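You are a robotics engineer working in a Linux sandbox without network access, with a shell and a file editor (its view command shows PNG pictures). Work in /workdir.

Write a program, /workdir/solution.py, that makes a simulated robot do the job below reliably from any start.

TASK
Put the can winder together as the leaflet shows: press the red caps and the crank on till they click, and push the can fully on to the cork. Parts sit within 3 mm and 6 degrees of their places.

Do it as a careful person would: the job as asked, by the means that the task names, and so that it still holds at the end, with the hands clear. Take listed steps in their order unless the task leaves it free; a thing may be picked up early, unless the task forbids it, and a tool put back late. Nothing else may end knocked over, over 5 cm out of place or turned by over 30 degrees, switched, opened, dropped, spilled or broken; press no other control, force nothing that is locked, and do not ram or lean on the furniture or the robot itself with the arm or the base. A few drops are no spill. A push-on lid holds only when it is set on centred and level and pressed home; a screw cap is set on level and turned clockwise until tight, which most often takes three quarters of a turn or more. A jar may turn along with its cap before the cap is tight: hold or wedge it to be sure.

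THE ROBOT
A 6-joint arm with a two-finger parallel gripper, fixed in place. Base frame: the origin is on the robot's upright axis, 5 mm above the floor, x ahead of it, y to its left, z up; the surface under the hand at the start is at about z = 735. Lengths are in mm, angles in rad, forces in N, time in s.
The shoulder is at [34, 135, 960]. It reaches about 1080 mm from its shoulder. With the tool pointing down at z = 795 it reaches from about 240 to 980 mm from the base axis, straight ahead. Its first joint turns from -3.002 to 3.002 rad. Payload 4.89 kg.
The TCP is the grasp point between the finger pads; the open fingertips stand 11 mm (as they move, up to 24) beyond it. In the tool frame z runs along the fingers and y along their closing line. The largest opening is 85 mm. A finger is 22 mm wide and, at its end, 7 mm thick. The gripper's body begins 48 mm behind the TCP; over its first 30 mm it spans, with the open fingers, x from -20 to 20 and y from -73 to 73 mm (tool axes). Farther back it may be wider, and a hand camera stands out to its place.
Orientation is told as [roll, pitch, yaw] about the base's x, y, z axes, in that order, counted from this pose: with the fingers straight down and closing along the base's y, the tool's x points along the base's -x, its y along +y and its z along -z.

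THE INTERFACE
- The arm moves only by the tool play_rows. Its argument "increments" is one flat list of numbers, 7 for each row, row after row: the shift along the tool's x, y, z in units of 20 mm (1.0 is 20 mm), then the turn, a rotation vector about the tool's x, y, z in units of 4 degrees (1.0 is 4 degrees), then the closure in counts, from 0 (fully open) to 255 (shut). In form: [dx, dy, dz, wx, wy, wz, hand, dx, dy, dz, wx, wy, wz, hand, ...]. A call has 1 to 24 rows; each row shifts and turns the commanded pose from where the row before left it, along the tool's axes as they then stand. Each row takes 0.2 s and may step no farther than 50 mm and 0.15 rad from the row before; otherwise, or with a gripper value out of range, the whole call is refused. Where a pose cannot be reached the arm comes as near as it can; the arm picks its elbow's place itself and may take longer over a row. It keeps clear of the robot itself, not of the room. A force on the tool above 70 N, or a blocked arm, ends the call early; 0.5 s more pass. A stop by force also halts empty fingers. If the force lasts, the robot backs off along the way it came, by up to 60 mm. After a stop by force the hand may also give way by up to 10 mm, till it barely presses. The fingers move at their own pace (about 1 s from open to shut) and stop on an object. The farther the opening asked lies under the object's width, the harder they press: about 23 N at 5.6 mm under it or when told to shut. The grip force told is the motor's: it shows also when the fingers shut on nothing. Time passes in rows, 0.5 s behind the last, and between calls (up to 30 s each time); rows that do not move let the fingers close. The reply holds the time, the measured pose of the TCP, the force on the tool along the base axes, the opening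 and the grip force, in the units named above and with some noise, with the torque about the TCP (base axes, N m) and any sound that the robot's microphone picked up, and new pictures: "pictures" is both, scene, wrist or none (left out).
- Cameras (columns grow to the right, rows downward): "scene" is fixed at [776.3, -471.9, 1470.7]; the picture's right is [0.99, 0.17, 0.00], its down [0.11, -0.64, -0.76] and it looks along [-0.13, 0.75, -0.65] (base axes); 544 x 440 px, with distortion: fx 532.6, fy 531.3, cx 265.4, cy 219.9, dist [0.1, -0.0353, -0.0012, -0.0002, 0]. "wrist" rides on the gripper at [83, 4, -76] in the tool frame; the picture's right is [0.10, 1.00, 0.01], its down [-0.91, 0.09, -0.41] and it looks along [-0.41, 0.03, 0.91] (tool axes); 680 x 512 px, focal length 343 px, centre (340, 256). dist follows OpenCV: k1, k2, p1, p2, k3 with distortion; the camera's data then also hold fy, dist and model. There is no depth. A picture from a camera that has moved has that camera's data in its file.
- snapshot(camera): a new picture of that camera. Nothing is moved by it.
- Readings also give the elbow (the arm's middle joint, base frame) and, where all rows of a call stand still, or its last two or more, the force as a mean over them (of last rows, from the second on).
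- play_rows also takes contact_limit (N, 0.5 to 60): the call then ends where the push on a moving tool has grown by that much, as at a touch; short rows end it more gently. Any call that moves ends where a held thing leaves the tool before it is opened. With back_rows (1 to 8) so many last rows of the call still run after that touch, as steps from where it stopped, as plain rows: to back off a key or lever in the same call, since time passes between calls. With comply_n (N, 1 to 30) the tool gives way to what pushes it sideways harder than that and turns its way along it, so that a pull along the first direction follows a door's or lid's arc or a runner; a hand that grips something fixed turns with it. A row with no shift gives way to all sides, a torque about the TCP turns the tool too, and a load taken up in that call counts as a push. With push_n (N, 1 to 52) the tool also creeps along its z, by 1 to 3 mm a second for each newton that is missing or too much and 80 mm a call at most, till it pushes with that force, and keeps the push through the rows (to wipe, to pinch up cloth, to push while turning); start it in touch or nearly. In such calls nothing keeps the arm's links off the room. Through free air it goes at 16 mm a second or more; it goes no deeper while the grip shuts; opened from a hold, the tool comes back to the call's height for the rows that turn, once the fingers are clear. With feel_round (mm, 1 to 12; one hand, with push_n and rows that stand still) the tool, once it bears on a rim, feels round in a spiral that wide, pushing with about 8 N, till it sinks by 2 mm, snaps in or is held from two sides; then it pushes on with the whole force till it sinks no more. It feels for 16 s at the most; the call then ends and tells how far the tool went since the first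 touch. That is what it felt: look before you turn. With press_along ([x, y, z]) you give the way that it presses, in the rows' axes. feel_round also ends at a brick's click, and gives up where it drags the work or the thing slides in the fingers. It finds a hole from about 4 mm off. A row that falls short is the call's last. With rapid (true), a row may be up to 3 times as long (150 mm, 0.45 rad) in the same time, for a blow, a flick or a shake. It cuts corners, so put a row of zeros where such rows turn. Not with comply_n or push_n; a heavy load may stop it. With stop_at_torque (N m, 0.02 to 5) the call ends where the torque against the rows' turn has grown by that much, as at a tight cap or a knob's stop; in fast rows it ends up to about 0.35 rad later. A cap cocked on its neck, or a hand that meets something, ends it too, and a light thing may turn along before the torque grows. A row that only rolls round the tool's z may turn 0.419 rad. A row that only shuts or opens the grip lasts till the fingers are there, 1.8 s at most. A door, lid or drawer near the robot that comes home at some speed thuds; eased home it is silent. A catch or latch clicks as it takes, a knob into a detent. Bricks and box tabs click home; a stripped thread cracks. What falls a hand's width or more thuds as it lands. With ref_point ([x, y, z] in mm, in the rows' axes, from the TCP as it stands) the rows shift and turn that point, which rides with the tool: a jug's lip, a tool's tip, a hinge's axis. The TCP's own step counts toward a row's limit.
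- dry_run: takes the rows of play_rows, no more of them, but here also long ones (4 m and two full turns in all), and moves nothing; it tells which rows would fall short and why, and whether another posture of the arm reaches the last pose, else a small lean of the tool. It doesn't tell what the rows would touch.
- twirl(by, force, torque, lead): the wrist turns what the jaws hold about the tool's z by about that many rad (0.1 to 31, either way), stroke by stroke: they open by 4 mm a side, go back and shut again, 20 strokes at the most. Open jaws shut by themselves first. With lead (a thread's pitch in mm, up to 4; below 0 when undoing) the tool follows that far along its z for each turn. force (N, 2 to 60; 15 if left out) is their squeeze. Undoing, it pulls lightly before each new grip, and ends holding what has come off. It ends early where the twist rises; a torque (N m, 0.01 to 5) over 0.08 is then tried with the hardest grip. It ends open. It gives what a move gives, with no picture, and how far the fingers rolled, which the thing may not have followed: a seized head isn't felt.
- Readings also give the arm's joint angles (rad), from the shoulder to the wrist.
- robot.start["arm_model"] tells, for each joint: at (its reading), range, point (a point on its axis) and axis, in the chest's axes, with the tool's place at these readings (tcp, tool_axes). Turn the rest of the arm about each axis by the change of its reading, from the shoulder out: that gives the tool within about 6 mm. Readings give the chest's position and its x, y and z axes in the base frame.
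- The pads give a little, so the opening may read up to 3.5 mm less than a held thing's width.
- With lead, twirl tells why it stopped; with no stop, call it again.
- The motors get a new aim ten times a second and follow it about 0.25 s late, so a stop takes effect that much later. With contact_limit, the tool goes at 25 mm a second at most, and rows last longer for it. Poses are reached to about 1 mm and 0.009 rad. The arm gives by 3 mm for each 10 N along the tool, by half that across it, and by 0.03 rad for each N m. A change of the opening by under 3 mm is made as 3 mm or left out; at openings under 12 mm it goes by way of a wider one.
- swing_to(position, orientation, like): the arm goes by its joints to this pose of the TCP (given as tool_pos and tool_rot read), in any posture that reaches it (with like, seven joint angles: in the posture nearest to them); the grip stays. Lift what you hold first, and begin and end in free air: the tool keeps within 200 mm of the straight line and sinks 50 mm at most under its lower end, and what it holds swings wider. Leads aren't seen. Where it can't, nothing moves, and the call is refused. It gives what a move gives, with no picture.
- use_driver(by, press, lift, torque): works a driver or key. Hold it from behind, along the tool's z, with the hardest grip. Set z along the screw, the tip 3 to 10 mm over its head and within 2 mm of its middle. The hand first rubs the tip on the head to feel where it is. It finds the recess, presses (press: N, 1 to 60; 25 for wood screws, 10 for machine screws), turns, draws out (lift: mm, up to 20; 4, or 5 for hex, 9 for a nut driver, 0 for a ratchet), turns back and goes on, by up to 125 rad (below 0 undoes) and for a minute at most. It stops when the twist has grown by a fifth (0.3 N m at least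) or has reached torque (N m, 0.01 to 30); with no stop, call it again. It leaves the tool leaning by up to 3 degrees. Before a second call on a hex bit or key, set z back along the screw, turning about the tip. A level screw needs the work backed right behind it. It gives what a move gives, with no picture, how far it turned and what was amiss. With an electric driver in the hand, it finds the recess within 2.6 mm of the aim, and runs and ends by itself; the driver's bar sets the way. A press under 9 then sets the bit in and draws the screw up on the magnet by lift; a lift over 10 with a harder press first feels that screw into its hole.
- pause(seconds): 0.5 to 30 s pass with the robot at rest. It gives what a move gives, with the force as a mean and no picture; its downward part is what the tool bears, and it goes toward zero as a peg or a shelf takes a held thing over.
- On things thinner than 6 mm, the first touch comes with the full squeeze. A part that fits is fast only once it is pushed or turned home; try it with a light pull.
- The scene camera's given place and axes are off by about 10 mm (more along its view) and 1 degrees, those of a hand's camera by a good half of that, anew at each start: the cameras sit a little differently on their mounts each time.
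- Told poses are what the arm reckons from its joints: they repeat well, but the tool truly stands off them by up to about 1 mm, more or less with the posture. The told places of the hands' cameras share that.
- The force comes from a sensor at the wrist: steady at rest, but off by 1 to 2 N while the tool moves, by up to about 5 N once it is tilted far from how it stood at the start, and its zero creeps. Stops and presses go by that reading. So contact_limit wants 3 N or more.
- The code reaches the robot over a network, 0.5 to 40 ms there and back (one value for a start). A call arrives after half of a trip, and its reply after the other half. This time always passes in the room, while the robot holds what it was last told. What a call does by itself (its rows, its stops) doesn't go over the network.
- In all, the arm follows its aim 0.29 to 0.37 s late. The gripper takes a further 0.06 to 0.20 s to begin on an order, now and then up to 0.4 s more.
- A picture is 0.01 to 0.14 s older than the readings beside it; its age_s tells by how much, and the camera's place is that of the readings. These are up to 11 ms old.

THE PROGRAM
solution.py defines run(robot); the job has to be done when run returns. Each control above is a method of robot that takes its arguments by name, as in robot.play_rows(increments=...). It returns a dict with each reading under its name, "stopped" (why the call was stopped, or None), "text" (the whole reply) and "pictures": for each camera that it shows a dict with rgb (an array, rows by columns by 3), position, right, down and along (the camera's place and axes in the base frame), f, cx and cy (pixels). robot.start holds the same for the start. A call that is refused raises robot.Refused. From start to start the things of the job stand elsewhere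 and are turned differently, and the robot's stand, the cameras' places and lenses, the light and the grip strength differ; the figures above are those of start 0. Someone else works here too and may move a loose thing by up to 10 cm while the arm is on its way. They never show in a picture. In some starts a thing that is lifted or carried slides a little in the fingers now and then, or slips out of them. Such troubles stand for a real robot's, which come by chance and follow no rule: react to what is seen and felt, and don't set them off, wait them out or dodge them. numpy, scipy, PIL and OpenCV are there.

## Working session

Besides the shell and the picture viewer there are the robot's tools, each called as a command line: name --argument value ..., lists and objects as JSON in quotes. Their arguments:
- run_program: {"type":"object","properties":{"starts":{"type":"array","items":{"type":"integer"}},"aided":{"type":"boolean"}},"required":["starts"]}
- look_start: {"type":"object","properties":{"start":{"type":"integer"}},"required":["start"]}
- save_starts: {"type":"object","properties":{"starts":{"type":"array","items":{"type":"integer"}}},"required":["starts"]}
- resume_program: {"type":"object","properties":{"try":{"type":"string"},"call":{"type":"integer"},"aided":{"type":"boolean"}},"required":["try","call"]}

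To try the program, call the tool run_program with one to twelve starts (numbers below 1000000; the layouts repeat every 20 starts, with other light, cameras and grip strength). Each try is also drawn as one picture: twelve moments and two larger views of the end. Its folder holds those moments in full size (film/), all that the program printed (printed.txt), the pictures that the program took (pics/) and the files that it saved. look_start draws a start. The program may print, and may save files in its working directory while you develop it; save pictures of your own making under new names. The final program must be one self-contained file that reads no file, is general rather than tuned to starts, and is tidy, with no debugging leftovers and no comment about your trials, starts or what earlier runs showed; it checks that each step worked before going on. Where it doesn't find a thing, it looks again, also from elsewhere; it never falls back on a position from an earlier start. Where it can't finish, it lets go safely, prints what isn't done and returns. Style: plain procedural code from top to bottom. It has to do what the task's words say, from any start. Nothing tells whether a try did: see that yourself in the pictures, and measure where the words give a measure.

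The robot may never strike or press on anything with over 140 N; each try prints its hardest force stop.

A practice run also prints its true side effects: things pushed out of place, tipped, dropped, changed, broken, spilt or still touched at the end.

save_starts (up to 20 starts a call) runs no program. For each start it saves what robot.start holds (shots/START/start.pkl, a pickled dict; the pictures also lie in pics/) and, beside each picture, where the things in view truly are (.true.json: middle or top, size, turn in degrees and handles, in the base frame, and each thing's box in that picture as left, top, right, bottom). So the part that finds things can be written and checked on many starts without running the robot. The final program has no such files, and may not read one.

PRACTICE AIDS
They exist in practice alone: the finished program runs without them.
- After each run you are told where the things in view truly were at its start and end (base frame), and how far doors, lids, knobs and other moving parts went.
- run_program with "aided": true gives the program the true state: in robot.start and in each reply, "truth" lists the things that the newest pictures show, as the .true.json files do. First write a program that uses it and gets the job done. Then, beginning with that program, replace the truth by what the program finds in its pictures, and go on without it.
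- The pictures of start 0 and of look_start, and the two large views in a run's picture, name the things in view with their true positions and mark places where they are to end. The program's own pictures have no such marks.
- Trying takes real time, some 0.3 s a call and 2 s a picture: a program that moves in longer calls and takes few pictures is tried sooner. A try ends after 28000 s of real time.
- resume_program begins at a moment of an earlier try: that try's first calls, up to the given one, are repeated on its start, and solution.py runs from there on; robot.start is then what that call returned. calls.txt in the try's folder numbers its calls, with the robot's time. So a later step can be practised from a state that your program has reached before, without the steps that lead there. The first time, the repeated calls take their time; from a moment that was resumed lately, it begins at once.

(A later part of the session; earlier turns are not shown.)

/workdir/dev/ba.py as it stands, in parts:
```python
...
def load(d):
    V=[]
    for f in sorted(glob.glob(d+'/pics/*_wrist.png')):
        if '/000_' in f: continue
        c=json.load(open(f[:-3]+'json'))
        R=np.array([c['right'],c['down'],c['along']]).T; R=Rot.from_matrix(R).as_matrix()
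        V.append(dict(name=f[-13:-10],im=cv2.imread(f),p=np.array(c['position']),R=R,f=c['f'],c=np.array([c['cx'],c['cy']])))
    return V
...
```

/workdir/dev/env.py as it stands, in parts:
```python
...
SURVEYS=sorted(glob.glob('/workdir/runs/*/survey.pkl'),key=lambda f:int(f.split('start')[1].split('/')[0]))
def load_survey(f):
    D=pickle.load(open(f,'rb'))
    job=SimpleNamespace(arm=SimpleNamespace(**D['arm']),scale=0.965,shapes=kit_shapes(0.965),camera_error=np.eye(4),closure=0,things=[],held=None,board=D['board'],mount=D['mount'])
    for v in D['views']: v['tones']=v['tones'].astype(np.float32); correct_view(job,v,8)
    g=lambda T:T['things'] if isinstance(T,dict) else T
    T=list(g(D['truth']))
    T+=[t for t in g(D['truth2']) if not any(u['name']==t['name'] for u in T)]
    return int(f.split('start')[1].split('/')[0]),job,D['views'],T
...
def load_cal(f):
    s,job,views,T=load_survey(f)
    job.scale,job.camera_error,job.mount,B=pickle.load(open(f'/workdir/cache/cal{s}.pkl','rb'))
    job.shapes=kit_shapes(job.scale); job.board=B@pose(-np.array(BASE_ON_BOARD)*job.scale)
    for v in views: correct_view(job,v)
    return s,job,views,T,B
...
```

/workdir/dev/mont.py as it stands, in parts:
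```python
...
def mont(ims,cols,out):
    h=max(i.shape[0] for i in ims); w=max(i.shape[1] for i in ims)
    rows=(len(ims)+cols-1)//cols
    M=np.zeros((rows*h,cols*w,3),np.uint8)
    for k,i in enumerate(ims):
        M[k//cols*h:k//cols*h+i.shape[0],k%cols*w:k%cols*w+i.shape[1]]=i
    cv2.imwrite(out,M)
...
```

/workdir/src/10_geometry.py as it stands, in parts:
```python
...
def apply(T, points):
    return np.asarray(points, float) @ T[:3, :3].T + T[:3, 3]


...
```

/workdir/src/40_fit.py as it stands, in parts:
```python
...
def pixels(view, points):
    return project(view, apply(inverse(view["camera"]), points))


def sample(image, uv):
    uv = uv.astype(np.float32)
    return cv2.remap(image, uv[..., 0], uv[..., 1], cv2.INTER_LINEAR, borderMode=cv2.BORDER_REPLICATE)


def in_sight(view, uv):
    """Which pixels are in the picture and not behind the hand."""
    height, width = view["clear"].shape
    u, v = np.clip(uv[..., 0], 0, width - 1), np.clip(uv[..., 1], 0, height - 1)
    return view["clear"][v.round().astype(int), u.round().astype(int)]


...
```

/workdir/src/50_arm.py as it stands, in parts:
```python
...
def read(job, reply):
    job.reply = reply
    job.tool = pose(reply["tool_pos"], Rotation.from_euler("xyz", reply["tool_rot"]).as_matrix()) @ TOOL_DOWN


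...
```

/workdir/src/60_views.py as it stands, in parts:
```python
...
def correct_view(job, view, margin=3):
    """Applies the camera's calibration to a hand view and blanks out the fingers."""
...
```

```bash
cd /workdir/dev && python3 - <<'E'
s=open('env.py').read()
s=s.replace("for v in D['views']: v['tones']=v['tones'].astype(np.float32); correct_view(job,v,8)","""for v in D['views']:
        v['tones']=v['tones'].astype(np.float32); v['frame']=np.zeros(v['tones'].shape[:2],bool); v['frame'][5:-5,5:-5]=True; correct_view(job,v,8)""")
open('env.py','w').write(s)
E
cat > t.py <<'E'
from env import *
ims=[]
for f in SURVEYS:
    s=int(f.split('start')[1].split('/')[0])
    if s not in (1,7,27,32): continue
    s,job,views,T,B=load_cal(f)
    L=dict(pickle.load(open(f'/workdir/cache/things{s}.pkl','rb')))['leaflet']
    u,w=np.meshgrid(np.arange(-215,215,0.6),np.arange(1,0,-0.6/303))
    P=apply(L,np.dstack([u,w*147.5,w*265]))
    v=max(views,key=lambda v:in_sight(v,pixels(v,P[::10,::10])).mean()**3/np.linalg.norm(v['camera'][:3,3]-P.mean((0,1))))
    ims.append(sample(v['tones'],pixels(v,P))[...,::-1].astype(np.uint8))
mont(ims,2,'/workdir/view/a.png')
E
python3 t.py
```

```text
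(no output)
```

View /workdir/view/a.png

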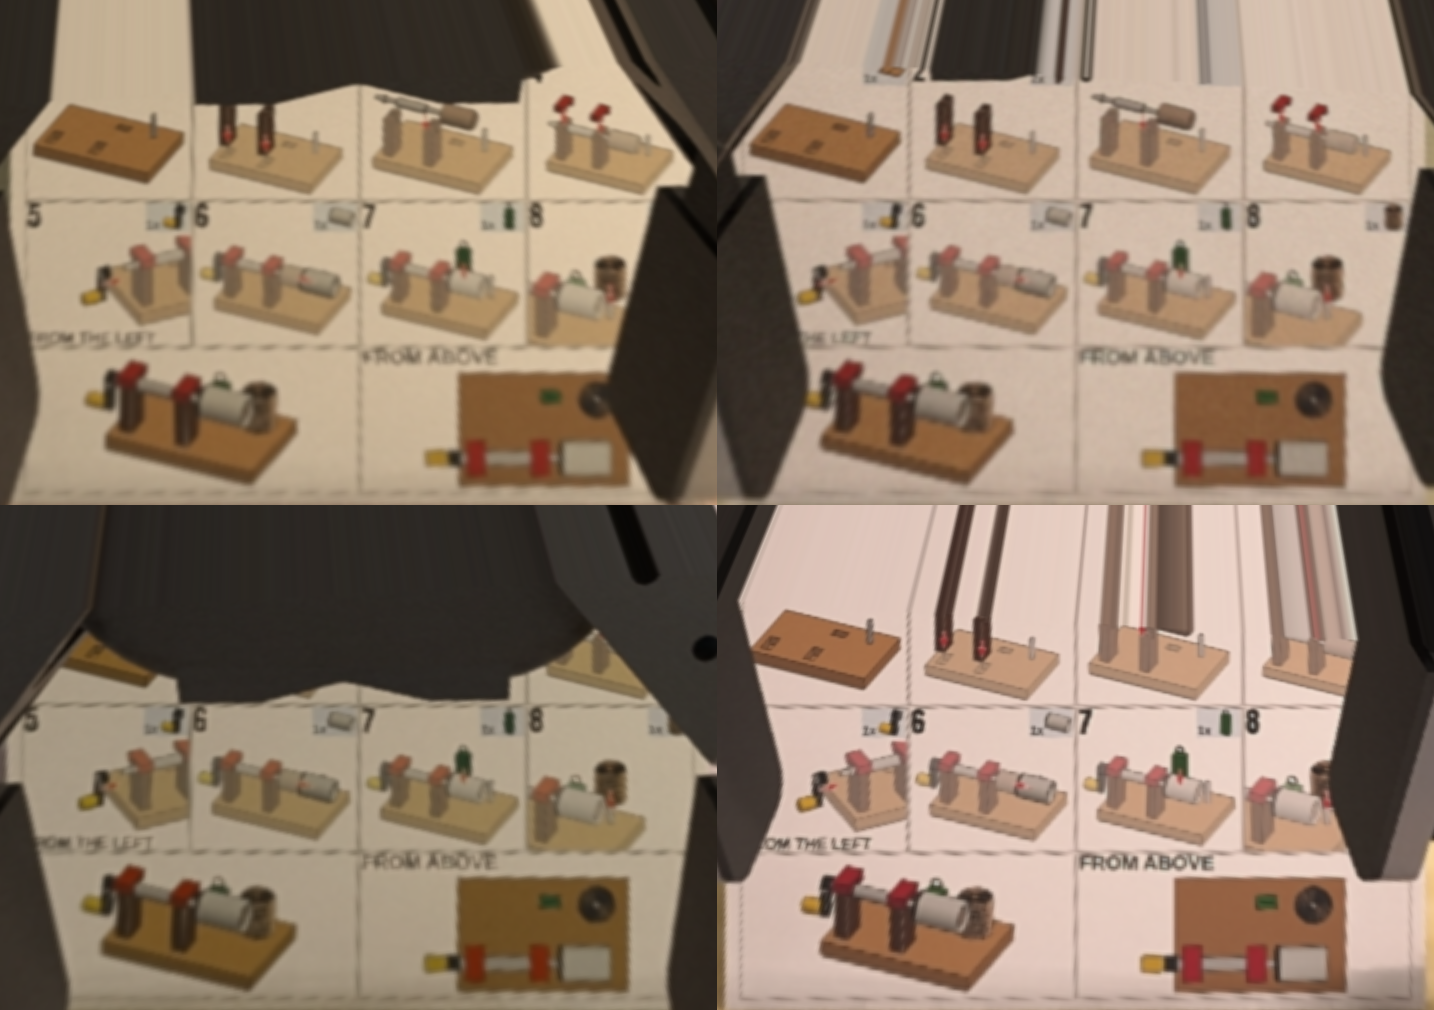

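```bash
cd /workdir && for d in runs/012_* runs/008*; do echo $d $(grep closed $d/log.txt | awk '{print $5}' | head -4); done; grep -n -B2 -A2 -h -E "70 N|left the|thud" runs/012_start{1,5,6,9,0}/replies.txt | sed -E 's/tool_rot[^|]*\|//; s/moment[^|]*\|//' | cut -c1-330 | head -70; grep -h -o "heard: [^|]*" runs/*/replies.txt | sort | uniq -c
```

```text
runs/012_start0 23.2 22.2 23.7 22.6
runs/012_start1 82.5 78.5 82.7 77.7
runs/012_start2 84.6 85.3 90.7 85.1
runs/012_start5 75.1 79.6 79.7 79.9
runs/012_start6 37.3 37.1 38.1 37.0
runs/012_start9 32.9 32.7 33.8 33.7
runs/008_start4
105-[105] play_rows {} 2 t: 232.7 | tool_pos: [448.1, 599.9, 765.9] |  force: [0.0, 0.1, 1.1] | mean force: [0.0, 0.12, 0.8] |  grip_width: 50.5 | finger_force: 75.4
106-[106] play_rows {} 4 t: 234.1 | tool_pos: [448.0, 599.8, 795.4] |  force: [0.0, 0.5, -0.1] |  grip_width: 50.5 | finger_force: 75.7
107:[107] play_rows {'pictures': 'wrist'} 13 t: 236.2 | tool_pos: [544.0, 464.8, 918.5] |  force: [-0.1, 0.3, 0.0] |  grip_width: 8.8 | finger_force: 0.9 | heard: thud | stopped in row 8: the held thing left the tool; the commanded pose is now the measured one
108-[108] play_rows {'pictures': 'wrist'} 7 t: 238.3 | tool_pos: [655.4, 279.7, 903.2] |  force: [-0.5, 0.3, 0.2] |  grip_width: 0.0 | finger_force: 63.6
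109-[109] play_rows {} 8 t: 240.5 | tool_pos: [655.2, 279.7, 943.4] |  force: [-0.4, 0.6, 0.2] | mean force: [-0.31, 0.32, 0.12] |  grip_width: 0.0 | finger_force: 64.0
--
242-[242] play_rows {'contact_limit': 5} 10 t: 494.7 | tool_pos: [815.4, 163.0, 791.5] |  force: [-0.3, -0.2, 0.4] |  grip_width: 69.2 | finger_force: 0.1
243-[243] play_rows {} 2 t: 496.3 | tool_pos: [815.4, 163.0, 791.8] |  force: [-1.1, 0.4, 0.7] | mean force: [-0.41, 0.1, 0.44] |  grip_width: 50.5 | finger_force: 75.0
244:[244] play_rows {} 4 t: 497.9 | tool_pos: [815.6, 163.1, 822.6] |  force: [-0.6, 0.1, 0.5] |  grip_width: 51.5 | finger_force: 1.3 | stops so far: 1, the hardest at 70 N | stopped in row 4: the force on the tool passed its limit at 70 N (the readings are from after the stop); the commanded pose is now the measured one
245:[245] play_rows {'pictures': 'wrist'} 6 t: 499.8 | tool_pos: [787.6, 290.5, 904.1] |  force: [-0.2, -0.4, 0.3] |  grip_width: 0.0 | finger_force: 59.3 | stops so far: 1, the hardest at 70 N
246:[246] play_rows {} 8 t: 502.1 | tool_pos: [787.5, 290.1, 943.8] |  force: [-0.3, 0.2, -0.1] | mean force: [-0.49, 0.18, -0.17] |  grip_width: 0.0 | finger_force: 59.2 | stops so far: 1, the hardest at 70 N
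247:[247] play_rows {'pictures': 'wrist'} 5 t: 503.8 | tool_pos: [774.9, 285.9, 906.3] |  force: [0.0, -0.2, 0.6] |  grip_width: 84.8 | finger_force: 0.0 | stops so far: 1, the hardest at 70 N
248:[248] play_rows {'pictures': 'wrist'} 13 t: 507.0 | tool_pos: [789.9, 277.1, 906.5] |  force: [0.1, -0.6, 0.2] |  grip_width: 84.8 | finger_force: 0.0 | stops so far: 1, the hardest at 70 N
249:[249] play_rows {'pictures': 'wrist'} 5 t: 508.9 | tool_pos: [817.3, 148.3, 890.6] |  force: [0.0, -0.6, 0.1] |  grip_width: 84.8 | finger_force: 0.0 | stops so far: 1, the hardest at 70 N
250:[250] play_rows {'pictures': 'wrist'} 13 t: 512.2 | tool_pos: [802.5, 157.5, 891.0] |  force: [0.6, -0.4, 0.6] |  grip_width: 84.8 | finger_force: 0.1 | stops so far: 1, the hardest at 70 N
251:[251] play_rows {'pictures': 'wrist'} 6 t: 514.6 | tool_pos: [814.6, 162.0, 835.5] |  force: [-0.6, 0.2, 0.4] |  grip_width: 70.0 | finger_force: 0.1 | stops so far: 1, the hardest at 70 N
252:[252] play_rows {} 2 t: 515.7 | tool_pos: [815.6, 162.4, 836.5] |  force: [-0.9, 0.7, -0.1] |  grip_width: 70.0 | finger_force: 0.0 | stops so far: 1, the hardest at 70 N
253:[253] play_rows {'contact_limit': 5} 10 t: 518.4 | tool_pos: [815.0, 162.1, 791.5] |  force: [-0.1, -0.5, 0.3] |  grip_width: 70.0 | finger_force: 0.1 | stops so far: 1, the hardest at 70 N
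254:[254] play_rows {} 2 t: 520.8 | tool_pos: [815.0, 162.2, 791.8] |  force: [0.4, -0.2, 0.5] | mean force: [-0.1, -0.39, 0.87] |  grip_width: 51.2 | finger_force: 75.4 | stops so far: 1, the hardest at 70 N
255:[255] play_rows {} 4 t: 522.3 | tool_pos: [815.1, 162.3, 821.8] |  force: [-0.3, 0.4, -1.4] |  grip_width: 51.2 | finger_force: 75.9 | stops so far: 1, the hardest at 70 N
256:[256] play_rows {'pictures': 'wrist'} 6 t: 524.2 | tool_pos: [787.3, 290.4, 905.1] |  force: [-0.5, -0.1, -0.4] |  grip_width: 51.2 | finger_force: 75.9 | stops so far: 1, the hardest at 70 N
257:[257] play_rows {'pictures': 'wrist'} 3 t: 525.5 | tool_pos: [768.0, 273.0, 890.9] |  force: [-0.5, 0.2, -1.1] |  grip_width: 51.2 | finger_force: 75.7 | stops so far: 1, the hardest at 70 N
258:[258] play_rows {} 2 t: 526.7 | tool_pos: [768.4, 273.1, 879.5] |  force: [-0.2, 0.0, -0.6] |  grip_width: 51.2 | finger_force: 75.9 | stops so far: 1, the hardest at 70 N
259:[259] play_rows {} 2 t: 527.8 | tool_pos: [768.1, 274.1, 879.3] |  force: [-0.4, -0.1, -0.6] |  grip_width: 51.2 | finger_force: 75.6 | stops so far: 1, the hardest at 70 N
260:[260] play_rows {} 2 t: 528.8 | tool_pos: [768.1, 274.1, 879.3] |  force: [-0.1, 0.0, -0.8] |  grip_width: 51.2 | finger_force: 75.5 | stops so far: 1, the hardest at 70 N
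261:[261] play_rows {} 2 t: 529.8 | tool_pos: [768.7, 273.0, 879.5] |  force: [-0.5, -0.3, -1.0] |  grip_width: 51.2 | finger_force: 75.7 | stops so far: 1, the hardest at 70 N
262:[262] play_rows {} 2 t: 530.9 | tool_pos: [768.7, 273.0, 879.6] |  force: [-0.2, 0.2, -1.3] | mean force: [-0.43, 0.11, -1.03] |  grip_width: 51.2 | finger_force: 75.5 | stops so far: 1, the hardest at 70 N
263:[263] play_rows {'contact_limit': 6} 15 t: 534.5 | tool_pos: [767.8, 273.6, 822.0] |  force: [-0.1, -0.4, -0.8] |  grip_width: 51.2 | finger_force: 76.2 | stops so far: 1, the hardest at 70 N
264:[264] play_rows {} 3 t: 535.8 | tool_pos: [767.7, 273.6, 821.6] |  force: [-0.4, -0.3, 1.7] | mean force: [-0.56, -0.53, 1.42] |  grip_width: 51.2 | finger_force: 75.8 | stops so far: 1, the hardest at 70 N
265:[265] play_rows {} 3 t: 537.0 | tool_pos: [767.7, 273.5, 821.5] |  force: [-2.0, -1.2, 6.3] | mean force: [-2.18, -1.11, 6.24] |  grip_width: 51.2 | finger_force: 76.0 | stops so far: 1, the hardest at 70 N
266:[266] play_rows {} 3 t: 538.3 | tool_pos: [767.8, 273.5, 821.5] |  force: [-4.4, 0.6, 10.5] | mean force: [-3.06, -0.99, 10.04] |  grip_width: 51.2 | finger_force: 76.0 | stops so far: 1, the hardest at 70 N
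267:[267] play_rows {} 3 t: 539.5 | tool_pos: [767.7, 273.5, 821.6] |  force: [-0.4, -0.4, 0.5] |  grip_width: 51.2 | finger_force: 76.1 | stops so far: 1, the hardest at 70 N
268:[268] play_rows {} 2 t: 541.0 | tool_pos: [767.6, 273.5, 821.6] |  force: [0.0, 0.2, 0.5] | mean force: [0.18, -0.23, 0.48] |  grip_width: 60.0 | finger_force: 0.0 | stops so far: 1, the hardest at 70 N
269:[269] play_rows {} 4 t: 542.4 | tool_pos: [767.2, 273.4, 866.7] |  force: [-0.8, 0.3, -0.4] |  grip_width: 60.0 | finger_force: 0.1 | stops so far: 1, the hardest at 70 N
270:[270] play_rows {'pictures': 'wrist'} 6 t: 544.3 | tool_pos: [749.5, 268.3, 930.1] |  force: [0.6, -0.5, 0.6] |  grip_width: 85.2 | finger_force: 0.1 | stops so far: 1, the hardest at 70 N
271:[271] play_rows {'pictures': 'wrist'} 13 t: 547.6 | tool_pos: [769.6, 254.6, 930.0] |  force: [0.5, -0.2, 0.0] | mean force: [0.28, -0.31, -0.05] |  grip_width: 85.2 | finger_force: 0.1 | stops so far: 1, the hardest at 70 N
272:[272] play_rows {'pictures': 'wrist'} 6 t: 549.5 | tool_pos: [676.8, 243.6, 986.9] |  force: [0.2, -0.8, -0.9] |  grip_width: 85.2 | finger_force: 0.0 | stops so far: 1, the hardest at 70 N
273:[273] play_rows {'pictures': 'wrist'} 10 t: 552.2 | tool_pos: [616.8, 259.6, 987.3] |  force: [0.8, -1.0, 0.1] |  grip_width: 85.2 | finger_force: 0.1 | stops so far: 1, the hardest at 70 N
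274:[274] play_rows {'pictures': 'wrist'} 10 t: 554.9 | tool_pos: [599.7, 319.6, 986.8] |  force: [-0.2, -0.2, 0.3] |  grip_width: 85.2 | finger_force: 0.0 | stops so far: 1, the hardest at 70 N
--
278-[278] play_rows {} 2 t: 537.7 | tool_pos: [457.4, 322.9, 779.0] |  force: [-0.2, 0.1, 1.4] | mean force: [0.23, 0.09, 0.93] |  grip_width: 49.2 | finger_force: 37.0
279-[279] play_rows {} 4 t: 539.1 | tool_pos: [457.4, 323.1, 809.5] |  force: [0.0, 0.1, -0.4] |  grip_width: 49.2 | finger_force: 37.6
280:[280] play_rows {'pictures': 'wrist'} 21 t: 543.5 | tool_pos: [611.8, 311.7, 943.0] |  force: [0.0, 0.1, 0.3] |  grip_width: 1.2 | finger_force: 0.6 | heard: thud | stopped in row 18: the held thing left the tool; the commanded pose is now the measured one
281-[281] play_rows {} 8 t: 545.8 | tool_pos: [611.8, 311.8, 983.5] |  force: [0.0, -0.1, 0.0] | mean force: [0.1, -0.06, 0.12] |  grip_width: 0.0 | finger_force: 30.1
282-[282] play_rows {'pictures': 'wrist'} 11 t: 548.7 | tool_pos: [616.2, 291.1, 888.6] |  force: [0.8, 0.0, -0.3] |  grip_width: 85.2 | finger_force: 0.1
--
40-[40] play_rows {} 2 t: 94.0 | tool_pos: [823.2, 184.0, 830.2] |  force: [-0.3, 0.3, 1.0] | mean force: [-0.12, 0.29, 0.79] |  grip_width: 40.7 | finger_force: 32.7
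41-[41] play_rows {} 3 t: 95.2 | tool_pos: [823.1, 184.0, 860.2] |  force: [-0.4, 0.0, -0.6] |  grip_width: 40.7 | finger_force: 32.8
42:[42] play_rows {'pictures': 'wrist'} 16 t: 97.5 | tool_pos: [694.3, 284.4, 972.7] |  force: [-0.3, -0.1, 0.4] |  grip_width: 2.2 | finger_force: 1.0 | heard: thud | stopped in row 7: the held thing left the tool; the commanded pose is now the measured one
43-[43] play_rows {} 8 t: 99.7 | tool_pos: [694.4, 284.3, 1012.7] |  force: [-0.2, -0.2, -0.4] | mean force: [-0.28, -0.23, -0.19] |  grip_width: 0.0 | finger_force: 27.0
44-[44] play_rows {'pictures': 'wrist'} 12 t: 102.7 | tool_pos: [679.9, 282.2, 876.6] |  force: [-0.1, 0.4, 0.9] |  grip_width: 85.1 | finger_force: 0.1
--
295-[295] play_rows {} 3 t: 486.5 | tool_pos: [604.8, 357.5, 824.1] |  force: [-1.8, -0.9, 15.6] | mean force: [-1.61, -0.81, 15.8] |  grip_width: 57.1 | finger_force: 16.9
296-[296] play_rows {} 3 t: 487.8 | tool_pos: [604.9, 357.5, 824.3] |  force: [-0.9, -0.1, 1.4] |  grip_width: 57.1 | finger_force: 16.9
297:[297] play_rows {} 9 t: 489.4 | tool_pos: [604.5, 357.3, 850.1] |  force: [-1.1, -0.6, 0.1] |  grip_width: 46.9 | finger_force: 21.8 | stopped in row 6: the held thing left the tool; the commanded pose is now the measured one
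298-[298] play_rows {'pictures': 'wrist'} 3 t: 490.7 | tool_pos: [602.6, 384.7, 892.0] |  force: [-0.5, -0.9, 0.3] |  grip_width: 46.9 | finger_force: 22.9
299-[299] play_rows {'pictures': 'wrist'} 3 t: 492.0 | tool_pos: [602.4, 358.6, 877.3] |  force: [-0.8, 0.6, 0.4] |  grip_width: 46.9 | finger_force: 22.7
--
410-[410] play_rows {'pictures': 'wrist'} 10 t: 656.3 | tool_pos: [566.4, 148.7, 780.4] |  force: [-1.3, -0.6, 1.0] |  grip_width: 69.3 | finger_force: 8.7
411-[411] play_rows {'pictures': 'wrist'} 3 t: 657.6 | tool_pos: [565.6, 123.1, 765.3] |  force: [-1.4, -0.2, 1.0] |  grip_width: 69.3 | finger_force: 8.2
412:[412] play_rows {} 2 t: 659.8 | tool_pos: [567.0, 123.2, 758.3] |  force: [-2.7, -0.6, 6.5] |  grip_width: 43.9 | finger_force: 10.1 | stopped in row 2: the held thing left the tool; the commanded pose is now the measured one
413-[413] play_rows {'contact_limit': 4} 16 t: 660.8 | tool_pos: [567.3, 123.3, 758.8] |  force: [-0.9, 0.6, 2.4] |  grip_width: 43.6 | finger_force: 9.4 | stopped in row 2: the force on the tool changed by as much as was asked; the commanded pose now lies on the row's line, as far along as the tool got
414-[414] play_rows {} 2 t: 666.7 | tool_pos: [566.5, 123.2, 758.9] |  force: [-1.5, 0.3, 4.2] | mean force: [-1.47, 0.31, 3.91] |  grip_width: 60.7 | finger_force: 1.5
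      6 heard: pop
     20 heard: snap
      1 heard: thud
      3 heard: thud 
```

```bash
cd /workdir && for s in 2 5 9; do tail -11 runs/012_start$s/log.txt | cut -c1-200; done
```

```text
[228] base 0.87 1 [-0.17 -0.02  0.01] -0.05
[228] check post at the can's end 0.9 [-0.1   0.04 -0.  ] [-0.21  0.3   0.51]
[228] check post at the crank's end 0.82 [0.42 0.43 0.  ] [-0.07  0.08  0.23]
[228] check spindle 0.82 [-0.53  0.11  0.11] [ 0.06 -0.21 -0.09]
[228] check cap at the crank's end 0.81 [0.97 0.49 0.42] [-0.17  0.02  0.05]
[228] check cap at the can's end 0.84 [-0.01 -0.03  0.13] [-0.29 -1.1   0.27]
[228] check crank 0.73 [-1.61 -0.08 -0.27] [ 0.18  0.36 -0.54]
[228] check can 0.88 [0.66 0.16 0.25] [ 0.12 -0.15 -0.08]
[228] check twine guide 0.78 [0.38 0.29 0.08] [-0.11  0.03 -0.12]
[228] check spool 0.83 [ 0.22  0.48 -0.4 ] [-0.59 -0.21  0.06]
[228] FINAL pos 0,-1,0 pos 0,0,0 spi -1,-1,1 cap 1,0,1 cap 0,-1,1 cra -1,-1,1 can 1,0,1 gui 0,0,0 spo 0,1,1
[274] base 0.86 1 [-0.15 -0.14 -0.15] -0.04
[274] check post at the can's end 0.68 [-0.56  0.6  -0.  ] [-0.2   0.12  0.15]
[274] check post at the crank's end 0.75 [0.28 0.62 0.  ] [ 0.07 -0.04  0.27]
[274] check spindle 0.79 [0.54 0.81 0.18] [ 0.04 -0.2  -0.44]
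[274] check cap at the crank's end 0.73 [ 0.12  0.08 -0.2 ] [ 0.21  1.18 -0.01]
[274] check cap at the can's end 0.76 [-0.24  0.58 -0.14] [ 0.45  0.76 -0.26]
[274] check crank 0.72 [-0.51  1.01 -0.3 ] [ 0.09  0.9  -0.62]
[274] check can 0.87 [ 1.72  0.53 -0.01] [ 0.07 -0.37 -0.54]
[274] check twine guide 0.77 [ 0.33  0.32 -0.34] [-0.07 -0.04 -0.15]
[274] check spool 0.75 [-0.2  -0.32 -0.73] [0.23 0.54 0.02]
[274] FINAL pos 0,0,-1 pos 1,0,-1 spi 0,1,0 cap 1,0,0 cap 0,0,0 cra 0,0,0 can 3,0,0 gui 0,0,0 spo 1,-1,0
[265] base 0.9 1 [-0.12 -0.03  0.07] -0.04
[265] check post at the can's end 0.79 [-0.44 -0.17  0.  ] [-0.06  0.01  0.36]
[265] check post at the crank's end 0.73 [-0.3   0.25  0.  ] [ 0.08 -0.05  0.1 ]
[265] check spindle 0.7 [1.43 0.02 0.51] [-0.04  0.15 -0.07]
[265] check cap at the crank's end 0.79 [-0.22  0.32  1.24] [-0.06  1.02  0.2 ]
[265] check cap at the can's end 0.79 [-0.15 -0.24 -0.06] [-0.15  0.77 -0.05]
[265] check crank 0.79 [ 0.35 -5.57  0.74] [-15.89   0.88  -0.3 ]
[265] check can 0.62 [ 2.93 -0.49  1.28] [-0.34  0.19  0.41]
[265] check twine guide 0.77 [-0.02  0.26 -0.32] [-0.11  0.1  -0.14]
[265] check spool 0.74 [-0.09 -0.01 -0.37] [0.12 0.45 0.04]
[265] FINAL pos 0,0,0 pos 0,1,0 spi 1,0,0 cap 0,1,2 cap 0,0,1 cra 1,-5,1 can 5,1,0 gui 0,1,1 spo 0,1,0
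```

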